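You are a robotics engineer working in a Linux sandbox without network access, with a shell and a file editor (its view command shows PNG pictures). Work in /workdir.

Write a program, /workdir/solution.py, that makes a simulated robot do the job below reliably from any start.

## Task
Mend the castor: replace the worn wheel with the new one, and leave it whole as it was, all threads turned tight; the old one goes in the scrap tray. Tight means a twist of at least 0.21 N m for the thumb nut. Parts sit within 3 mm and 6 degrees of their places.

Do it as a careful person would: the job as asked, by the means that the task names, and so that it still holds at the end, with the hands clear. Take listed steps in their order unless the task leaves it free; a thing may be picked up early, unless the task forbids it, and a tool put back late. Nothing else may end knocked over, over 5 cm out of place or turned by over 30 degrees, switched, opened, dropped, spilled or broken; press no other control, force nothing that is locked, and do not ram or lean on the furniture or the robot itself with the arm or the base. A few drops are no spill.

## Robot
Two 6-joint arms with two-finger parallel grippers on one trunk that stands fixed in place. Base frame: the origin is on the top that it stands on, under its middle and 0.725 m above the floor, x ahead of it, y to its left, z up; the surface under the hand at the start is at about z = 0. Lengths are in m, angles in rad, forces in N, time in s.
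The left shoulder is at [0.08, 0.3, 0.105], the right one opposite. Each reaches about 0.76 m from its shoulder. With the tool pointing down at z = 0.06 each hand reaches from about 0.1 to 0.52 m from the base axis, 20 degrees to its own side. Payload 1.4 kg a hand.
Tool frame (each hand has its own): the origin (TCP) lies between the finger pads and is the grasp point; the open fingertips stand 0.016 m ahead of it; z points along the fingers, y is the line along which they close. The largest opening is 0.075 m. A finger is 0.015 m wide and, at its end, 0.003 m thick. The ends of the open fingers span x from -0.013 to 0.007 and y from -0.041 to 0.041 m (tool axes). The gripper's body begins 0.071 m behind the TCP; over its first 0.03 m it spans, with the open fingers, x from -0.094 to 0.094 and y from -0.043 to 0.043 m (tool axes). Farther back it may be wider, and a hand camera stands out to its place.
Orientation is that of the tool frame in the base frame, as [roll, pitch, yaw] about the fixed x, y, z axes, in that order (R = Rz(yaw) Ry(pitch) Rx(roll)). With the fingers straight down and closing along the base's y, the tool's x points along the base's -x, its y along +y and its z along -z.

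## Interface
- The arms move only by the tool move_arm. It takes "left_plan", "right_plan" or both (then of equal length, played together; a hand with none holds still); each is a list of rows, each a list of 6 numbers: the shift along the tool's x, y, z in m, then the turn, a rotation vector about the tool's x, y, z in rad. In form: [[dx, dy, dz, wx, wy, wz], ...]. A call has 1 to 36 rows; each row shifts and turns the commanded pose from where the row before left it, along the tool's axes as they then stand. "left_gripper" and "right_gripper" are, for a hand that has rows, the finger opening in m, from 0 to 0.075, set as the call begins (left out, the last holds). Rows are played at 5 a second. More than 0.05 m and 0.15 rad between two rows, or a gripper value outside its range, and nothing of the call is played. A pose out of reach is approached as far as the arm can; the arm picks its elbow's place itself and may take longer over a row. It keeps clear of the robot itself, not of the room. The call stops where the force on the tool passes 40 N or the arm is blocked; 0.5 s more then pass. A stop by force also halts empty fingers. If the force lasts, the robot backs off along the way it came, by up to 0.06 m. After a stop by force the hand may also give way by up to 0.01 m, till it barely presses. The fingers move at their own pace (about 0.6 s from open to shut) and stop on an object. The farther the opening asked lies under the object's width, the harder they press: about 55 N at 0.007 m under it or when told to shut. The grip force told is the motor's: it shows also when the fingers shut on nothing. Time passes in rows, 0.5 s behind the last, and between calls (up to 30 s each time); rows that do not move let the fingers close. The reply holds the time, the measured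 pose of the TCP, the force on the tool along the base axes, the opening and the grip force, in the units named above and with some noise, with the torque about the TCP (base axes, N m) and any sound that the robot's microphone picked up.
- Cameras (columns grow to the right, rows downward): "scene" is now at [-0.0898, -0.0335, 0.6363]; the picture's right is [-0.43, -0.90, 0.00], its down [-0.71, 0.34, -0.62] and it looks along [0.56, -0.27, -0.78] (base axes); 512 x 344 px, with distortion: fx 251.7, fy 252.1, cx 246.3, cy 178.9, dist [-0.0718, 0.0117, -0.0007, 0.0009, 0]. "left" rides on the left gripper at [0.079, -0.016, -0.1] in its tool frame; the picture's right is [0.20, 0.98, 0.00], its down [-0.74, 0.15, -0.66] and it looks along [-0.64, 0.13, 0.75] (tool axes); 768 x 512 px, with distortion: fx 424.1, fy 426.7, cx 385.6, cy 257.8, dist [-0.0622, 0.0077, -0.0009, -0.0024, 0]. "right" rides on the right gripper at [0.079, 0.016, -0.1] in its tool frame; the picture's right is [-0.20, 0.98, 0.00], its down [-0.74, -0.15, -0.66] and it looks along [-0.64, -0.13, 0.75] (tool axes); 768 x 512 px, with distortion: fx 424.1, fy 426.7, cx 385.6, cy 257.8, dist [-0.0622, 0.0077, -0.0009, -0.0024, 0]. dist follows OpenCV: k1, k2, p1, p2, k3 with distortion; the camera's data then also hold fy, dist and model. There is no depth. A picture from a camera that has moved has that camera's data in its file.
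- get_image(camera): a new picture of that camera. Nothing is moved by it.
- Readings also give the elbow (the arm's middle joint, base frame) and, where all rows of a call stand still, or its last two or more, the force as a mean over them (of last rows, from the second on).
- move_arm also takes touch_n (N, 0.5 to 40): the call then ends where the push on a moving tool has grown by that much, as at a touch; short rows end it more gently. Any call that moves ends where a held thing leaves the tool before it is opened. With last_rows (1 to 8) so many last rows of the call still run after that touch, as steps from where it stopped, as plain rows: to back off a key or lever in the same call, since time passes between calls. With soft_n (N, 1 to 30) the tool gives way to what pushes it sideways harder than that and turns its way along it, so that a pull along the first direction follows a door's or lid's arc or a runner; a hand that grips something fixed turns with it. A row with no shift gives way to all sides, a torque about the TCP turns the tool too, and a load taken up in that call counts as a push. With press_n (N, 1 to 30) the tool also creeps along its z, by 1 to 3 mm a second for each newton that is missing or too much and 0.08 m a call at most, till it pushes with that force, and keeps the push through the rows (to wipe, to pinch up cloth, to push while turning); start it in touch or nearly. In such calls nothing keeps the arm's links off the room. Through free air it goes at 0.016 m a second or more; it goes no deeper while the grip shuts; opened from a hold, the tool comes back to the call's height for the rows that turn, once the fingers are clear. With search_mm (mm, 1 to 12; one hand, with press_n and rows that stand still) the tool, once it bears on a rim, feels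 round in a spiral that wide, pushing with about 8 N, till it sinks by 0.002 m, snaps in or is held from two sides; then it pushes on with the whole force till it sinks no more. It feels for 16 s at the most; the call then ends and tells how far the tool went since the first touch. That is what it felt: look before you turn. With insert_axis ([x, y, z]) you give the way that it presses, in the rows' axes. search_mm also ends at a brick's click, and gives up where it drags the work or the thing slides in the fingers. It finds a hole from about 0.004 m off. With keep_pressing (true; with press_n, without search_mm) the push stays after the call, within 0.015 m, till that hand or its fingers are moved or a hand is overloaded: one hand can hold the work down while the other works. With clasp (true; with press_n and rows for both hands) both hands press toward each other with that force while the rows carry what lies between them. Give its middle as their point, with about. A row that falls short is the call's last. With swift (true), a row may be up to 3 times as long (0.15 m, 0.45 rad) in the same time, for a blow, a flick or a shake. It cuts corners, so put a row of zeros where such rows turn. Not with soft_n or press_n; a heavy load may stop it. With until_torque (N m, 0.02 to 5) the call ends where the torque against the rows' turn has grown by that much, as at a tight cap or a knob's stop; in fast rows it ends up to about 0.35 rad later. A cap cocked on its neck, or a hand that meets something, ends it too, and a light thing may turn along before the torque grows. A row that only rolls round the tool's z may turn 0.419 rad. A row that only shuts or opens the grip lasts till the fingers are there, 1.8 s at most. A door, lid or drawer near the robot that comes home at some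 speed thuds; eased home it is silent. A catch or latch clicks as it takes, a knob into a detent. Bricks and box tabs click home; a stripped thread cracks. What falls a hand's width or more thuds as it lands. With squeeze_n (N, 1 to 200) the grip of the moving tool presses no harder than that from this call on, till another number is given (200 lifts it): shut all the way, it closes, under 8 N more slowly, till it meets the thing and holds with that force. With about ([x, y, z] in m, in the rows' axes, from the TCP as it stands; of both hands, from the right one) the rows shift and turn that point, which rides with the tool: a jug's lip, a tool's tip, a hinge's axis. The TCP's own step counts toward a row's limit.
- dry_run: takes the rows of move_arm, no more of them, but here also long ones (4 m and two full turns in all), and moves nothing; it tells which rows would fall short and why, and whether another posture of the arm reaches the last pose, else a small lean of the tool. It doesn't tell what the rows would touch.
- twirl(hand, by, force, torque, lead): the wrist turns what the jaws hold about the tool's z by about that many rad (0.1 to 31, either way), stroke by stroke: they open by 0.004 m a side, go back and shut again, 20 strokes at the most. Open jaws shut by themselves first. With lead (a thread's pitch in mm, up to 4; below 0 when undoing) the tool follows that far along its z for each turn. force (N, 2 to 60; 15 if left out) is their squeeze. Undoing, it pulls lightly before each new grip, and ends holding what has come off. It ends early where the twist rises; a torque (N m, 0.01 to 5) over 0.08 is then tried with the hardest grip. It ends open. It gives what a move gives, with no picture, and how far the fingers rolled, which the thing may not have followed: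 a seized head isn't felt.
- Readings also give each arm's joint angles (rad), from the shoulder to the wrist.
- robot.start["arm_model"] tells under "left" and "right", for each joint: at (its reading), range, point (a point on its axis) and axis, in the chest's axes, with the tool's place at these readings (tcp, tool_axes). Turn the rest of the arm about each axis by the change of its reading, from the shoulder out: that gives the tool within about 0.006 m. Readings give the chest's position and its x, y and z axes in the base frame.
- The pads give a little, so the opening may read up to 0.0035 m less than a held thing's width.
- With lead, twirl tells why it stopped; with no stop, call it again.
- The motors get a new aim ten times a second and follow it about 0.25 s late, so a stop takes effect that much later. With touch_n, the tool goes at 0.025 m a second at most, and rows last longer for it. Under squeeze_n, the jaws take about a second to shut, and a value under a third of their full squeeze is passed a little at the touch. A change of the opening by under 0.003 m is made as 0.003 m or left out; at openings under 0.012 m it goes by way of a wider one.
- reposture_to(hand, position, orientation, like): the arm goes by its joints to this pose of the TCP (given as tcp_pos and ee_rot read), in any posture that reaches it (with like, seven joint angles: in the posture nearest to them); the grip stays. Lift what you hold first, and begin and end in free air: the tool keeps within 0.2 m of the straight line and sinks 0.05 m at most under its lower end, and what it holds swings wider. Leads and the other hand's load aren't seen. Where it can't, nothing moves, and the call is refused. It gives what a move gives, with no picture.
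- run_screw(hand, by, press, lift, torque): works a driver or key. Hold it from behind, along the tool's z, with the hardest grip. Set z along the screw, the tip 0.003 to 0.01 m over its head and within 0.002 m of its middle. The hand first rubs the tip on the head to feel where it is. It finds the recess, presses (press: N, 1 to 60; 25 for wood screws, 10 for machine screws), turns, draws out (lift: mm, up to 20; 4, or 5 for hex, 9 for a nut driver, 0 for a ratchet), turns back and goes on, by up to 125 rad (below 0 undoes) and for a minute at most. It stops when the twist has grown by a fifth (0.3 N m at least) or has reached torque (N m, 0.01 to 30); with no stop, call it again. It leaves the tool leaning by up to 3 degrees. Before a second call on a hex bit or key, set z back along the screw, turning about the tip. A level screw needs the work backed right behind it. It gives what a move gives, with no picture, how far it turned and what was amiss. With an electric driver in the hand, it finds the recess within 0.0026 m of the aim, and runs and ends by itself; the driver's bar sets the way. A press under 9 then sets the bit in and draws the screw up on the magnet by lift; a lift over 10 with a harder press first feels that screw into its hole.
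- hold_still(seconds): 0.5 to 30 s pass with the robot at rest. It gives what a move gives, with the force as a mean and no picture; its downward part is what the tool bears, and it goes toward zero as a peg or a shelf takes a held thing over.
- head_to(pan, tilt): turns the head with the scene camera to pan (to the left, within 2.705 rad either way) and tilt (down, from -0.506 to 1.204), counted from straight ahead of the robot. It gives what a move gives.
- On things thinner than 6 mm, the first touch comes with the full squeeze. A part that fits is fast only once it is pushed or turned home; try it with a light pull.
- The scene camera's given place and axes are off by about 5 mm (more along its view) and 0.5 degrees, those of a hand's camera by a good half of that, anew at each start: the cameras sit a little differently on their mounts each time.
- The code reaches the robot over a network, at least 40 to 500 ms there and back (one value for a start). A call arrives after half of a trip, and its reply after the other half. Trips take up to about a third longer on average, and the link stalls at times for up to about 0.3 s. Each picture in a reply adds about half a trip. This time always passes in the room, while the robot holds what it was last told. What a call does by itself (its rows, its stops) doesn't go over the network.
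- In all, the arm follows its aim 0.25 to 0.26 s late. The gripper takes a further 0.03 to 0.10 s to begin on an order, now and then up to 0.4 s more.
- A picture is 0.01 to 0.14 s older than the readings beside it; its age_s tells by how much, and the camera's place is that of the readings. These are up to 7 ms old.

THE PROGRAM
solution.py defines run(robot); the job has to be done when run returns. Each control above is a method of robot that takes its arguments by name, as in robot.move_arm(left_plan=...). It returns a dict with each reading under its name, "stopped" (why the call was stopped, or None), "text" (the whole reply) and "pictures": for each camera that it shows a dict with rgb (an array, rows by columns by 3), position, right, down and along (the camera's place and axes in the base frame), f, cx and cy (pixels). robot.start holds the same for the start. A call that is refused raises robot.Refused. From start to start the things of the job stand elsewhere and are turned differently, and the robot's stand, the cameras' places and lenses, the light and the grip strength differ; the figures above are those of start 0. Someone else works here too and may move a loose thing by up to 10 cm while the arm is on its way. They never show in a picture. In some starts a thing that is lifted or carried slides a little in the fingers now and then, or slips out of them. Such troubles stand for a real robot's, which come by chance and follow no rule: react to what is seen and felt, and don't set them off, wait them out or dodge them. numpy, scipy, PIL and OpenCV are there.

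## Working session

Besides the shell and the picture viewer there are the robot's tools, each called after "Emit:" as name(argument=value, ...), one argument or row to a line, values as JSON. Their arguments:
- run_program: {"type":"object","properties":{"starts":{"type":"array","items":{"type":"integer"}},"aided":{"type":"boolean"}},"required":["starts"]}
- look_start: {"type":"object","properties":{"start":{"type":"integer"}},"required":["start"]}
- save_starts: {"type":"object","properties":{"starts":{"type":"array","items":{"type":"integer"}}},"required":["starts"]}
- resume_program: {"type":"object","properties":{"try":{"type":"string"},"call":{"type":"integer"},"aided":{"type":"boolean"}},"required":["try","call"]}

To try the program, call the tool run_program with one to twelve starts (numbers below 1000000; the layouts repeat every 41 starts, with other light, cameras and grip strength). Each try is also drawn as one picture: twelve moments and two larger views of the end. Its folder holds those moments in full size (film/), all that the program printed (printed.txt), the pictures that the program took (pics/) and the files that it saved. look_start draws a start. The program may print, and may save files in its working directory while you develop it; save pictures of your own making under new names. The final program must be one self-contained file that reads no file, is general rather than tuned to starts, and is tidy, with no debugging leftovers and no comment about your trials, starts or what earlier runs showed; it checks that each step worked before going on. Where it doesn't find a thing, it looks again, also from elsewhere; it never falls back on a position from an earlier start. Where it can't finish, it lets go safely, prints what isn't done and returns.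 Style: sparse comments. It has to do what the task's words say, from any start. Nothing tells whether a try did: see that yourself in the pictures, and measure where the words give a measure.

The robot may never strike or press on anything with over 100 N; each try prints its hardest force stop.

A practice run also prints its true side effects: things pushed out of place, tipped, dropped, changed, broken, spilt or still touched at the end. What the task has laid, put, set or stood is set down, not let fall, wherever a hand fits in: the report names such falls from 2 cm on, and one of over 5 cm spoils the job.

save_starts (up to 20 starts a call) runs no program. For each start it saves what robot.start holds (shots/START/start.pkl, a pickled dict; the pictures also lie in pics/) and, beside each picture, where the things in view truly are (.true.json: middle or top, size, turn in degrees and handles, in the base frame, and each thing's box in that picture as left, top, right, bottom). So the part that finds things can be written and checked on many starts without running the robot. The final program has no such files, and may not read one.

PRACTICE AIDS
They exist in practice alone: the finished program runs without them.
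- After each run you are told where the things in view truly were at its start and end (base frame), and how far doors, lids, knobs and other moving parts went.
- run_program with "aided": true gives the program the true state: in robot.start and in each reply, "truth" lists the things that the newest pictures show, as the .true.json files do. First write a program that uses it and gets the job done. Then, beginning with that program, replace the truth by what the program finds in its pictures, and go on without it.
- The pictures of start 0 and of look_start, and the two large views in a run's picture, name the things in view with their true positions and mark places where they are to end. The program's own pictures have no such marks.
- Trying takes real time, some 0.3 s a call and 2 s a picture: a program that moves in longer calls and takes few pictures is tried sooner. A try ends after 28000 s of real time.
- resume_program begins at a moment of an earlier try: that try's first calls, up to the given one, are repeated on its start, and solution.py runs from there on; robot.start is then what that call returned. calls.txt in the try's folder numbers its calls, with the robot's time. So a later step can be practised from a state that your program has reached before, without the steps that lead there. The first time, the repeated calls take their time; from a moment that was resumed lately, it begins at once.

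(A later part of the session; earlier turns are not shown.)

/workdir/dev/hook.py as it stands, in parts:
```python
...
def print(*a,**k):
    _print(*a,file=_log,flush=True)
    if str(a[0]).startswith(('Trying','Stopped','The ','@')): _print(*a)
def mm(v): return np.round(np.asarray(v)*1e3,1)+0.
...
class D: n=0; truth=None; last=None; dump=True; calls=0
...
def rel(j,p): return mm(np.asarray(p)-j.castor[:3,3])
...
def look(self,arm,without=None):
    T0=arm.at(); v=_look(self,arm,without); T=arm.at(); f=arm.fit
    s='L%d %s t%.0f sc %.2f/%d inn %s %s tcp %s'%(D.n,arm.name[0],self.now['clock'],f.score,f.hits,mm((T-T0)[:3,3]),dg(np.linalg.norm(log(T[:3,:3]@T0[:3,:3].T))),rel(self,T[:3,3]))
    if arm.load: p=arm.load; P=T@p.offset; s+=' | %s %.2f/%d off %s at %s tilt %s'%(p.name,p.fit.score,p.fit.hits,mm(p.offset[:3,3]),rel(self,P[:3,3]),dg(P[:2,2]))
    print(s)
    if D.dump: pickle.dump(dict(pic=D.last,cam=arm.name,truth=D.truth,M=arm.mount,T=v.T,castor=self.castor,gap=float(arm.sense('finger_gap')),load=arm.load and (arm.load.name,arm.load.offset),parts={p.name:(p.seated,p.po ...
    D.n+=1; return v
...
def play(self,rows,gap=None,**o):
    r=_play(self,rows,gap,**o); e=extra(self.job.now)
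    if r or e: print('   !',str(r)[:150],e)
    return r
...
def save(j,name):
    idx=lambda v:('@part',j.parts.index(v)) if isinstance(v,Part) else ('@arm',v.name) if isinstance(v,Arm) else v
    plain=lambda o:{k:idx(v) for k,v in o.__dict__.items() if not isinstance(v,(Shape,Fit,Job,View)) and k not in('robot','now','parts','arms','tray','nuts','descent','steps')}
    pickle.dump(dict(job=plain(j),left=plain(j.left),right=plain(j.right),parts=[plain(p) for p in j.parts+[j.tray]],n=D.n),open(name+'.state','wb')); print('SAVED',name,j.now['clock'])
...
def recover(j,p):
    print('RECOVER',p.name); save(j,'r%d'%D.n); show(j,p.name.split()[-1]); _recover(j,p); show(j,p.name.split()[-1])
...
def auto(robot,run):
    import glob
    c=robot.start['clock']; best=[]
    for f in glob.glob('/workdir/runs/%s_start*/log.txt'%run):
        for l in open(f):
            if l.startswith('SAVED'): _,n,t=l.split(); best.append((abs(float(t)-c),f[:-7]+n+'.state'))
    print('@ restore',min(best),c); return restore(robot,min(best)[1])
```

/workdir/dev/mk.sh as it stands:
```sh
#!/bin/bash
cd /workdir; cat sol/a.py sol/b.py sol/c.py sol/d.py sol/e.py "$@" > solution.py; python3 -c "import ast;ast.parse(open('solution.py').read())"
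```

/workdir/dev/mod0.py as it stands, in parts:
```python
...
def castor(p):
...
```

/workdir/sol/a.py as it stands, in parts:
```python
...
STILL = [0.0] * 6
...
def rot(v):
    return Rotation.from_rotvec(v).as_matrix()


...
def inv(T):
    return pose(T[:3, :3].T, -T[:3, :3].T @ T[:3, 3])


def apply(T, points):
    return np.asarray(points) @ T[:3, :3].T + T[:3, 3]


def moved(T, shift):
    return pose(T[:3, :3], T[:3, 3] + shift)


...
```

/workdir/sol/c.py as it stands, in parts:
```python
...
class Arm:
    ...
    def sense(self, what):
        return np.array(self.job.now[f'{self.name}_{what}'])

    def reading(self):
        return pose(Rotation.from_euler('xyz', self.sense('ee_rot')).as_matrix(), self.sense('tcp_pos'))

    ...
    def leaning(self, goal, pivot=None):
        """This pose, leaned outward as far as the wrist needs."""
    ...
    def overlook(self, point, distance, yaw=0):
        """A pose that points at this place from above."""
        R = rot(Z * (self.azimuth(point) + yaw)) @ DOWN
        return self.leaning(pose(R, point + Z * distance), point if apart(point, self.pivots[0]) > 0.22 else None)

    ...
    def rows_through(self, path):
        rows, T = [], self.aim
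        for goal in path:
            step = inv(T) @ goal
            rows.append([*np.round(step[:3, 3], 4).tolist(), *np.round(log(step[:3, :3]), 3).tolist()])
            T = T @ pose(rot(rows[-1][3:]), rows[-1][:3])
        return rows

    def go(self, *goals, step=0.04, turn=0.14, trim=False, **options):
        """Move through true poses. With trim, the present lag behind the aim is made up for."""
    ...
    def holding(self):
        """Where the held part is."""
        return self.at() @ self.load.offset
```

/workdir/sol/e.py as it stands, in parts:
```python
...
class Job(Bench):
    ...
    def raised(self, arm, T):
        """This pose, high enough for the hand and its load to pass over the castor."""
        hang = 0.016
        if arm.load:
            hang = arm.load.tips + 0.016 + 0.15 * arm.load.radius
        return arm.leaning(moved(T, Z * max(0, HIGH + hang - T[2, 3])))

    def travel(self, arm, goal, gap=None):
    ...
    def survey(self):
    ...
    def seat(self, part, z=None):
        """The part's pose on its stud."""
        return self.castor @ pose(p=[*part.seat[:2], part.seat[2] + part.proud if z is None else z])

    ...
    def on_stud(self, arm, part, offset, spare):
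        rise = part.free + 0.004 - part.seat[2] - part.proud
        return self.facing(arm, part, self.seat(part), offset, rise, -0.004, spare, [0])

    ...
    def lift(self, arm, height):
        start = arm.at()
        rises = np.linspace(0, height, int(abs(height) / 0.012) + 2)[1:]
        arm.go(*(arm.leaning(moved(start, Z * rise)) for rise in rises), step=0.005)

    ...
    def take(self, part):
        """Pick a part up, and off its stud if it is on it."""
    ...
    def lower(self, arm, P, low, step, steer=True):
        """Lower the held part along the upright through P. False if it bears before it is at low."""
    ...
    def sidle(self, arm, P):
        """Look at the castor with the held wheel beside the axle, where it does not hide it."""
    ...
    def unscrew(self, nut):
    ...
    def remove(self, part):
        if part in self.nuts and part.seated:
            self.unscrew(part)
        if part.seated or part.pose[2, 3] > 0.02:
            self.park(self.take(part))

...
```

Emit:
resume_program(
  try="032_start105",
  call=325,
  aided=true,
)

```text
start 105: the program ran to its end; ended at 593 s after 69 calls; force stops 0; side effects: none; picture: runs/036_start105/film.png
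truly, at the start (base frame, m): new wheel middle [0.246, 0.391, 0.031], turned -125.0 degrees; side plate middle [0.3, -0.059, 0.099], turned -90.0 degrees; thumb nut middle [0.3, -0.103, 0.111], turned -90.0 degrees; thumb nut middle [0.3, -0.015, 0.111], turned -90.0 degrees; yellow axle cap middle [0.3, -0.015, 0.126], turned -90.0 degrees; worn wheel middle [0.3, -0.015, 0.059], turned -90.0 degrees; scrap tray top [0.31, -0.35, 0.013], turned -90.0 degrees; scrap tray middle [0.31, -0.35, 0.023], turned -90.0 degrees; castor fork in its holder middle [0.3, -0.078, 0.068], turned -90.0 degrees; castor leaflet middle [0.587, 0.078, 0.133], turned -93.0 degrees; repair board middle [0.32, -0.015, 0.005], turned -90.0 degrees; yut throwing stick middle [0.43, 0.682, 0.046], turned -90.0 degrees; yut throwing stick middle [0.43, 0.714, 0.046], turned -90.0 degrees; game tray middle [0.43, 0.73, 0.05], turned -180.0 degrees
truly, at the end (base frame, m): new wheel middle [0.3, -0.015, 0.059], turned 98.0 degrees; white spacer middle [0.281, 0.106, 0.015], turned -139.0 degrees; side plate middle [0.1, -0.116, 0.005], turned -44.0 degrees; thumb nut middle [0.389, -0.216, 0.016], turned 96.0 degrees; thumb nut middle [0.155, 0.003, 0.007], turned -71.0 degrees; yellow axle cap middle [0.173, -0.077, 0.008], turned -107.0 degrees; worn wheel middle [0.309, -0.364, 0.035], turned -153.0 degrees; scrap tray top [0.31, -0.35, 0.013], turned -90.0 degrees; repair board middle [0.32, -0.015, 0.005], turned -90.0 degrees; castor fork in its holder middle [0.3, -0.078, 0.068], turned -90.0 degrees; scrap tray middle [0.31, -0.35, 0.023], turned -90.0 degrees; castor leaflet middle [0.587, 0.078, 0.133], turned -93.0 degrees; ginger sweet carton back flap middle [0.365, -0.645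, 0.215], turned to 106.0 degrees (shut 0.0, open 108.0); ginger sweet carton left flap middle [0.274, -0.78, 0.216], turned to 100.0 degrees (shut 0.0, open 108.0)
truly, parts that move: ginger sweet carton back flap turns from 0 (shut) to 108 (open) degrees: 106 at the start, 106 to 106 on the way, 106 at the end; ginger sweet carton right flap turns from 0 (shut) to 108 (open) degrees: 98 at the start, 98 to 98 on the way, 98 at the end; ginger sweet carton left flap turns from 0 (shut) to 108 (open) degrees: 100 at the start, 100 to 100 on the way, 100 at the end
@ restore (0.0, '/workdir/runs/032_start105/s6.state') 517.0
```

```bash
cd /workdir && for r in 035_start113 036_start105; do echo == $r; grep -v "^  lower True\|^  lift\|^PARK" runs/$r/log.txt | grep -A30 picked | cut -c1-175; done
```

```text
== 035_start113
  picked gap 34.2 off [16.5 -0.8 44.7]
L46 l t511 sc 0.31/6 inn [0. 0. 0.] 0.0 tcp [-27.3 474.6  49. ] | new wheel 0.83/292 off [15.2  0.4 45.9] at [-21.8 465.8   1.7] tilt [ 1.2 12.8]
L47 l t519 sc 0.70/190 inn [-0.1  2.1  1.1] 0.3 tcp [ 44.2  98.4 193.4] | new wheel 0.83/291 off [15.2  0.4 45.9] at [ 48.2  94.  145.4] tilt [ 0.8 -0.7]
L48 l t521 sc 0.69/237 inn [ 0.4  0.8 -0.4] 0.0 tcp [ 45.4  98.9 148.9] | new wheel 0.80/281 off [15.2  0.4 45.9] at [ 49.5  94.5 100.9] tilt [ 0.8 -0.7]
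L49 l t525 sc 0.70/58 inn [-1.4 -1.  -1.2] 0.2 tcp [ -8.4   7.3 185.5] | new wheel 0.79/279 off [15.3  0.4 45.8] at [ -5.5   2.4 137.5] tilt [ 0.7 -1.1]
L50 l t529 sc 0.70/62 inn [ 0.5 -0.1  0.3] 0.1 tcp [ -3.1   5.1 176.2] | new wheel 0.80/281 off [15.3  0.4 45.8] at [ -0.1   0.2 128.2] tilt [ 0.7 -1. ]
  lower False -> [-0.9  0.3 93.5] F [ 1.8 -3.   8.3]
  lower False -> [ 0.2  0.8 93.8] F [ 1.6 -4.1  8.7]
  lower False -> [-0.6  0.1 93.1] F [ 0.1 -0.1  9.2]
  lower False -> [-0.9  0.6 93.7] F [ 1.9 -2.8  8.5]
  lower False -> [ 0.9 -0.9 93.4] F [ 0.4 -2.2 10.4]
L51 l t567 sc 0.67/75 inn [2.5 0.9 0.5] 0.3 tcp [ -0.9   5.9 144.7] | new wheel 0.81/284 off [15.3  0.3 45.8] at [ 2.   0.7 96.7] tilt [ 0.8 -0.7]
  lower False -> [ 0.9 -0.7 94.4] F [ 2.4 -3.5  8.5]
  lower False -> [-0.9 -1.2 37. ] F [-0.3  1.1  7.5]
L52 l t590 sc 0.77/440 inn [ 1.1  1.3 -1.6] 0.3 tcp [ -4.5   5.5 103.9]
  proud new wheel 0.0 0.84/293
     truth new wheel [ 0.  0. 59.] -179.0 0
     truth worn wheel [   9. -335.   35.] -156.0 0
SAVED end 590.4
== 036_start105
  picked gap 34.2 off [11.  -0.3 47.7]
L46 l t535 sc 0.98/13 inn [0. 0. 0.] 0.0 tcp [-55.1 397.3  56.4] | new wheel 0.79/299 off [10.3  0.  48.4] at [-55.1 403.1   7.2] tilt [ 0.1 -0.6]
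L47 l t544 sc 0.74/248 inn [-0.5  2.8  0.9] 0.2 tcp [ 31.5 104.  195.8] | new wheel 0.83/313 off [10.2  0.1 48.5] at [ 35.3 101.6 146.4] tilt [ 0.6 -0.6]
L48 l t546 sc 0.69/222 inn [ 0.7  0.9 -2.4] 0.1 tcp [ 32.3 101.6 150.6] | new wheel 0.84/318 off [10.1  0.1 48.6] at [ 36.1  99.1 101.2] tilt [ 0.6 -0.5]
L49 l t551 sc 0.74/85 inn [-1.1 -0.3 -1. ] 0.2 tcp [ -6.3   5.2 189.3] | new wheel 0.84/315 off [10.2  0.1 48.5] at [ -3.6   1.9 139.9] tilt [ 0.8 -0.7]
L50 l t555 sc 0.75/99 inn [-0.7 -0.7 -0.7] 0.1 tcp [ -4.5   3.5 178.7] | new wheel 0.84/315 off [10.2  0.1 48.5] at [ -1.9   0.2 129.3] tilt [ 0.9 -0.8]
  lower False -> [-0.9  0.6 93.1] F [ 2.8 -1.3  9.9]
  lower False -> [ 0.4 -1.2 36.7] F [ 1.  -3.3  8.6]
L51 l t593 sc 0.79/470 inn [1.1 1.7 0. ] 0.3 tcp [ -3.3   4.2 109.5]
  proud new wheel -0.1 0.85/312
     truth new wheel [ 0.  0. 59.] 98.0 0
     truth worn wheel [   9. -349.   35.] -153.0 0
SAVED end 593.2
```

```bash
cd /workdir && cat > dev/e16.py <<'E'

def wiggle(self,arm,R,turns,per=8):
    start,z0=arm.aim.copy(),arm.holding()[2,3]
    n=turns*per
    for t in range(turns):
        path=[moved(start,rot(Z*2*np.pi*k/per)@X*R*(0.3+0.7*k/n)) for k in range(t*per+1,(t+1)*per+1)]
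        arm.play(arm.rows_through(path))
        print('   wig',t,rel(self,arm.holding()[:3,3]),arm.sense('wrist_force'),mm((arm.aim-arm.reading())[:3,3]))
        if arm.holding()[2,3]<z0-0.0015: break
    arm.play(arm.rows_through([start]))
    return t
def run(robot):
    j=auto(robot,'032'); part=j.new
    arm=j.take(part); P=j.on_stud(arm,part,part.offset,-0.01); j.sidle(arm,P)
    j.travel(arm, arm.leaning(moved(P, Z * (part.free + 0.015 - P[2, 3])) @ inv(part.offset))); j.look(arm)
    j.lower(arm,P,part.free+.004,.002); j.look(arm); j.lower(arm,P,part.free-.004,.0018); j.lower(arm,P,.1,.004); save(j,'on')
    for dx,dy in ((0,0),(2,0),(0,2),(-2,0),(0,-2),(1.5,1.5),(-1.5,1.5),(-1.5,-1.5)):
        Q=moved(P,np.array([dx,dy,0])/1e3)
        j.lower(arm,Q,.098,.002)
        if j.lower(arm,Q,.085,.0018): print('@',dx,dy,'direct')
        else:
            z=arm.holding()[2,3]; t=wiggle(j,arm,.005,5); ok=j.lower(arm,Q,.085,.0018); print('@',dx,dy,'wiggle',t,ok)
        j.lift(arm,.106-arm.holding()[2,3])
E
dev/mk.sh dev/hook.py dev/e16.py
```

```text
(no output)
```

Emit:
resume_program(
  try="032_start113",
  call=318,
)

```text
start 113: the program ran to its end; ended at 675 s after 144 calls; force stops 0; side effects: castor wheel is still touched; picture: runs/037_start113/film.png
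truly, at the start (base frame, m): new wheel middle [0.28, 0.358, 0.028], turned -105.0 degrees; side plate middle [0.3, -0.159, 0.099], turned -90.0 degrees; thumb nut middle [0.3, -0.203, 0.111], turned -90.0 degrees; thumb nut middle [0.3, -0.115, 0.111], turned -90.0 degrees; yellow axle cap middle [0.3, -0.115, 0.126], turned -90.0 degrees; worn wheel middle [0.3, -0.115, 0.059], turned -90.0 degrees; castor fork in its holder middle [0.3, -0.178, 0.068], turned -90.0 degrees; scrap tray middle [0.31, -0.45, 0.023], turned -90.0 degrees; repair board middle [0.32, -0.115, 0.005], turned -90.0 degrees; castor leaflet middle [0.58, -0.083, 0.133], turned -82.0 degrees; yut throwing stick middle [0.43, 0.582, 0.046], turned -90.0 degrees; yut throwing stick middle [0.43, 0.614, 0.046], turned -90.0 degrees; game tray middle [0.43, 0.63, 0.05], turned -180.0 degrees; yut throwing stick middle [0.43, 0.646, 0.046], turned -90.0 degrees; yut throwing stick middle [0.43, 0.678, 0.046], turned -90.0 degrees; new year envelope middle [0.65, 0.65, 0.036], its own corners [[0.597, 0.564, 0.035], [0.687, 0.556, 0.035], [0.703, 0.736, 0.035], [0.613, 0.744, 0.035]], 100% lying open
truly, at the end (base frame, m): new wheel middle [0.3, -0.115, 0.126], turned -178.0 degrees; white spacer middle [0.316, 0.004, 0.015], turned -107.0 degrees; side plate middle [0.154, -0.017, 0.005], turned -79.0 degrees; thumb nut middle [0.387, -0.317, 0.016], turned 92.0 degrees; thumb nut middle [0.262, 0.004, 0.016], turned -104.0 degrees; yellow axle cap middle [0.154, -0.135, 0.008], turned -6.0 degrees; worn wheel middle [0.309, -0.45, 0.035], turned -156.0 degrees; scrap tray top [0.31, -0.451, 0.013], turned -90.0 degrees; castor fork in its holder middle [0.3, -0.179, 0.068], turned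 -90.0 degrees; repair board middle [0.32, -0.116, 0.005], turned -90.0 degrees; scrap tray middle [0.31, -0.451, 0.023], turned -90.0 degrees; castor leaflet middle [0.58, -0.083, 0.133], turned -82.0 degrees; ginger sweet carton back flap middle [0.365, -0.745, 0.215], turned to 106.0 degrees (shut 0.0, open 108.0)
truly, parts that move: ginger sweet carton back flap turns from 0 (shut) to 108 (open) degrees: 106 at the start, 106 to 106 on the way, 106 at the end
@ restore (0.0, '/workdir/runs/032_start113/s6.state') 492.2
@ 0 0 direct
@ 2 0 direct
@ 0 2 wiggle 4 False
@ -2 0 wiggle 4 False
@ 0 -2 direct
@ 1.5 1.5 wiggle 4 False
@ -1.5 1.5 wiggle 4 False
@ -1.5 -1.5 wiggle 4 True
```

```bash
cd /workdir && grep -A200 "SAVED on" runs/037_start113/log.txt | grep -v "^  lift" | cut -c1-120
```

```text
SAVED on 548.6
  lower True -> [-0.6 -0.2 94.2] F [ 4.8 -6.7  1.2]
  lower True -> [-0.3  0.1 82.1] F [ 4.5 -7.4  0.8]
@ 0 0 direct
  lower True -> [ 1.1  0.9 96.2] F [-0.5 -0.5  0.1]
  lower True -> [ 1.1  0.8 80.4] F [ 2.4 -4.2  1.1]
@ 2 0 direct
  lower True -> [-1.2  2.5 95.9] F [ 3.3 -5.5  1.2]
  lower False -> [-0.1  2.7 93.4] F [ 2.  -3.2  8.9]
   wig 0 [ 1.   3.3 93.2] [ 1.1 -2.4  6.3] [ 3.1 -2.4 -1.1]
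   wig 1 [ 1.1  3.1 93.3] [-1.7  0.   2.6] [ 3.5 -2.1 -1.2]
   wig 2 [ 1.3  2.9 93.2] [ 1.  -2.4  6.4] [ 3.8 -2.  -1.2]
   wig 3 [ 1.6  2.8 93.5] [ 0.2 -4.7  6.7] [ 4.2 -2.  -1.5]
   wig 4 [ 1.6  2.6 93.5] [ 1.9 -4.4  7.6] [ 4.7 -1.7 -1.5]
  lower False -> [-0.8  1.3 93.2] F [ 0.6 -2.6  7.9]
@ 0 2 wiggle 4 False
  lower True -> [-3.4  0.9 97.5] F [ 0.4 -0.3 -1.2]
  lower False -> [-2.8  1.2 92.6] F [-2.2  3.3  8.6]
   wig 0 [-1.3  1.9 92.3] [-0.4  1.5 11.9] [ 4.8 -5.4 -3.9]
   wig 1 [-0.5  1.8 92.5] [-0.8  0.2 11.2] [ 4.6 -5.3 -4.2]
   wig 2 [-0.5  1.5 92.6] [-2.2  2.2 10.2] [ 5.1 -4.9 -4.3]
   wig 3 [-0.2  1.5 92.6] [-1.6 -0.7 11.6] [ 5.5 -4.9 -4.4]
   wig 4 [-0.2  1.5 92.5] [-0.5  0.8 13.2] [ 6.1 -5.  -4.2]
  lower False -> [-2.1  0.1 92.4] F [-0.3  0.7 11.1]
@ -2 0 wiggle 4 False
  lower True -> [-1.  -0.9 96.7] F [-2.1  4.6 -3.6]
  lower True -> [-0.2 -1.3 81.7] F [ 2.8 -3.9  1.3]
@ 0 -2 direct
  lower True -> [ 0.7  2.5 94.8] F [ 3.6 -6.9  3.2]
  lower False -> [ 0.8  2.6 93.3] F [ 0.  -2.5 10.5]
   wig 0 [ 1.2  2.6 93.1] [ 0.  -2.8  9. ] [ 4.9 -3.3 -2.5]
   wig 1 [ 1.4  2.5 93.2] [-0.6 -2.2  7.8] [ 5.2 -3.  -2.6]
   wig 2 [ 1.3  2.3 93.2] [ 0.3 -2.6  8.2] [ 6.  -2.9 -2.5]
   wig 3 [ 1.6  2.2 93.1] [ 0.2 -2.4  7.7] [ 6.2 -3.  -2.4]
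   wig 4 [ 1.9  2.1 93.2] [-1.1 -2.   9.9] [ 6.4 -2.8 -2.6]
  lower False -> [ 0.6  1.1 92.6] F [ 1.4 -1.1 11.2]
@ 1.5 1.5 wiggle 4 False
  lower True -> [-1.4  1.1 95.9] F [ 4.2 -5.5  0.2]
  lower False -> [-1.5  1.1 92.7] F [ 1.6 -2.1 10.5]
   wig 0 [ 0.5  1.8 92.9] [ 0.6 -2.4  6.8] [-0.5 -0.2 -4.2]
   wig 1 [ 0.6  1.7 92.9] [ 1.3 -1.9  8.5] [ 0.2 -0.1 -4.1]
   wig 2 [ 0.9  1.8 92.9] [ 1.4 -2.6  8.9] [ 0.3 -0.2 -4.2]
   wig 3 [ 0.8  1.6 92.8] [ 1.5 -2.2  9. ] [ 1.2  0.1 -4.1]
   wig 4 [ 1.   1.5 92.8] [ 2.2 -2.9  7.9] [ 1.5 -0.1 -4.1]
  lower False -> [-0.9  0.6 92.9] F [ 0.3 -0.3  6.4]
@ -1.5 1.5 wiggle 4 False
  lower True -> [-2.3 -0.4 97.2] F [-2.3  4.  -3.1]
  lower False -> [-1.2 -0.5 93. ] F [ 0.6 -1.3  9.6]
   wig 0 [-0.2 -0.3 93. ] [-0.3 -0.9  8.2] [ 2.6 -3.1 -3. ]
   wig 1 [-0.1 -0.5 93.2] [-1.   0.5  4.9] [ 3.2 -3.  -3.2]
   wig 2 [ 0.1 -0.7 92.9] [-3.6  3.   4. ] [ 3.6 -2.8 -2.9]
   wig 3 [ 0.7 -0.4 93.1] [ 0.4 -1.6 10. ] [ 3.6 -3.1 -3. ]
   wig 4 [ 1.6 -0.5 89.6] [-0.7  0.   0.9] [ 3.4 -2.7  0.4]
  lower True -> [-1.2 -1.9 81.6] F [ 4.2 -6.2 -0.2]
@ -1.5 -1.5 wiggle 4 True
```

```bash
cd /workdir && awk '$2>391 && $2<400' runs/032_start65/calls.txt | cut -c1-220; echo; awk '$2>1112 && $2<1121' runs/032_start99/calls.txt | cut -c1-220; grep -l "slipped" runs/*/printed.txt; grep -h "slipped" runs/*/printed.txt | sort | uniq -c
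```

```text
210 391.4 s move_arm
211 393.1 s move_arm
212 393.3 s get_image
213 395.9 s move_arm
214 396.9 s move_arm
215 399.4 s move_arm

675 1112.5 s move_arm
676 1113.6 s move_arm
677 1113.8 s get_image
678 1116.0 s move_arm
679 1118.2 s move_arm
680 1119.5 s move_arm
runs/025_start1/printed.txt
runs/025_start6/printed.txt
runs/027_start1/printed.txt
runs/032_start65/printed.txt
runs/032_start99/printed.txt
      1 Trying again: the axle nut slipped out of the fingers.
      1 Trying again: the cap slipped out of the fingers.
      1 Trying again: the new wheel slipped out of the fingers.
      1 Trying again: the rear nut slipped out of the fingers.
      1 Trying again: the worn wheel slipped out of the fingers.
```

```bash
cd /workdir && python3 dev/w.py 32_65 3 0.66 - 0 24 25 26 27 28 32_99:89
```

```text
(no output)
```

View /workdir/pics/m.png

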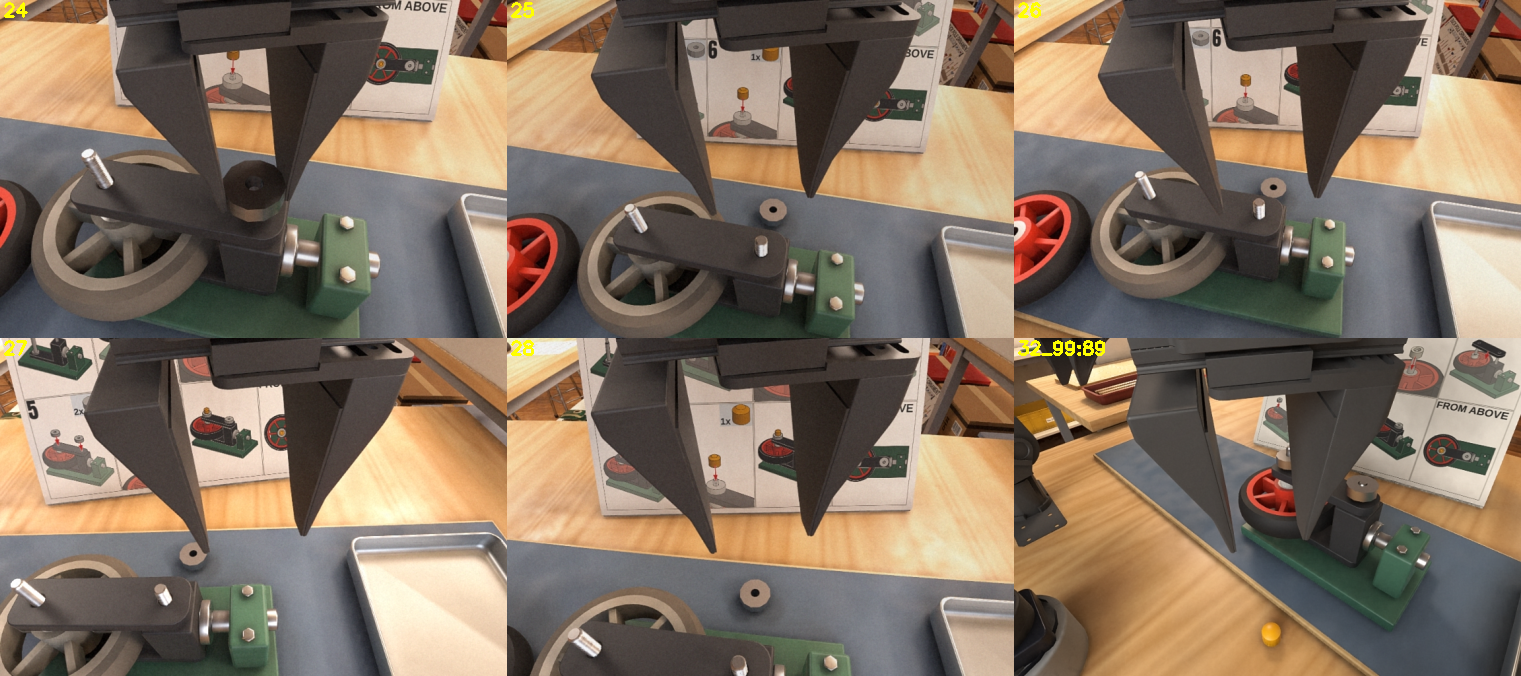

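```bash
cd /workdir && cat > dev/e17.py <<'E'

def run(robot):
    j=Job(robot); j.survey(); rng=np.random.default_rng(int(abs(j.castor[0,3])*1e7))
    for k,part in enumerate((j.cap,j.axle_nut,j.rear_nut,j.plate,j.spacer,j.worn)):
        try:
            if part in j.nuts: j.unscrew(part)
            arm=j.take(part); n=rng.integers(0,3)
            if n: arm.go(j.raised(arm,arm.at()))
            a=rng.uniform(0,6.28); d=(0.002,0.006,0.03)[n]
            arm.go(arm.leaning(moved(arm.at(),rot(Z*a)@X*d)))
            at=rel(j,arm.holding()[:3,3]); w=arm.sense('finger_gap'); arm.load=None
            arm.play([STILL],w+.004); arm.play([STILL]*3,part.gap)
            j.lift(arm,.03); j.travel(arm,j.raised(arm,arm.overlook(j.seat(part,.11)[:3,3],.07)))
            save(j,'d%d'%k); j.look(arm)
            key=part.name.split()[-1] if part is not j.worn else 'worn'
            print('@',part.name,n,at,[(mm(np.array(t['centre'])-D.axle(j)).astype(int).tolist(),t.get('tilt')) for t in D.truth if key in t['name'] and 'centre' in t],'L%d'%(D.n-1))
            j.travel(arm,j.raised(arm,arm.overlook(apply(j.castor,(-.06,-.04,0)),.2))); j.look(arm)
            print('@    ',[(mm(np.array(t['centre'])-D.axle(j)).astype(int).tolist(),t.get('tilt')) for t in D.truth if key in t['name'] and 'centre' in t])
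            if part in (j.plate,j.spacer):
                j.recover(part); j.remove(part)
        except Trouble as t:
            print('@ trouble',part.name,t)
            if part in (j.plate,j.spacer): break
E
dev/mk.sh dev/hook.py dev/e17.py
```

```text
(no output)
```

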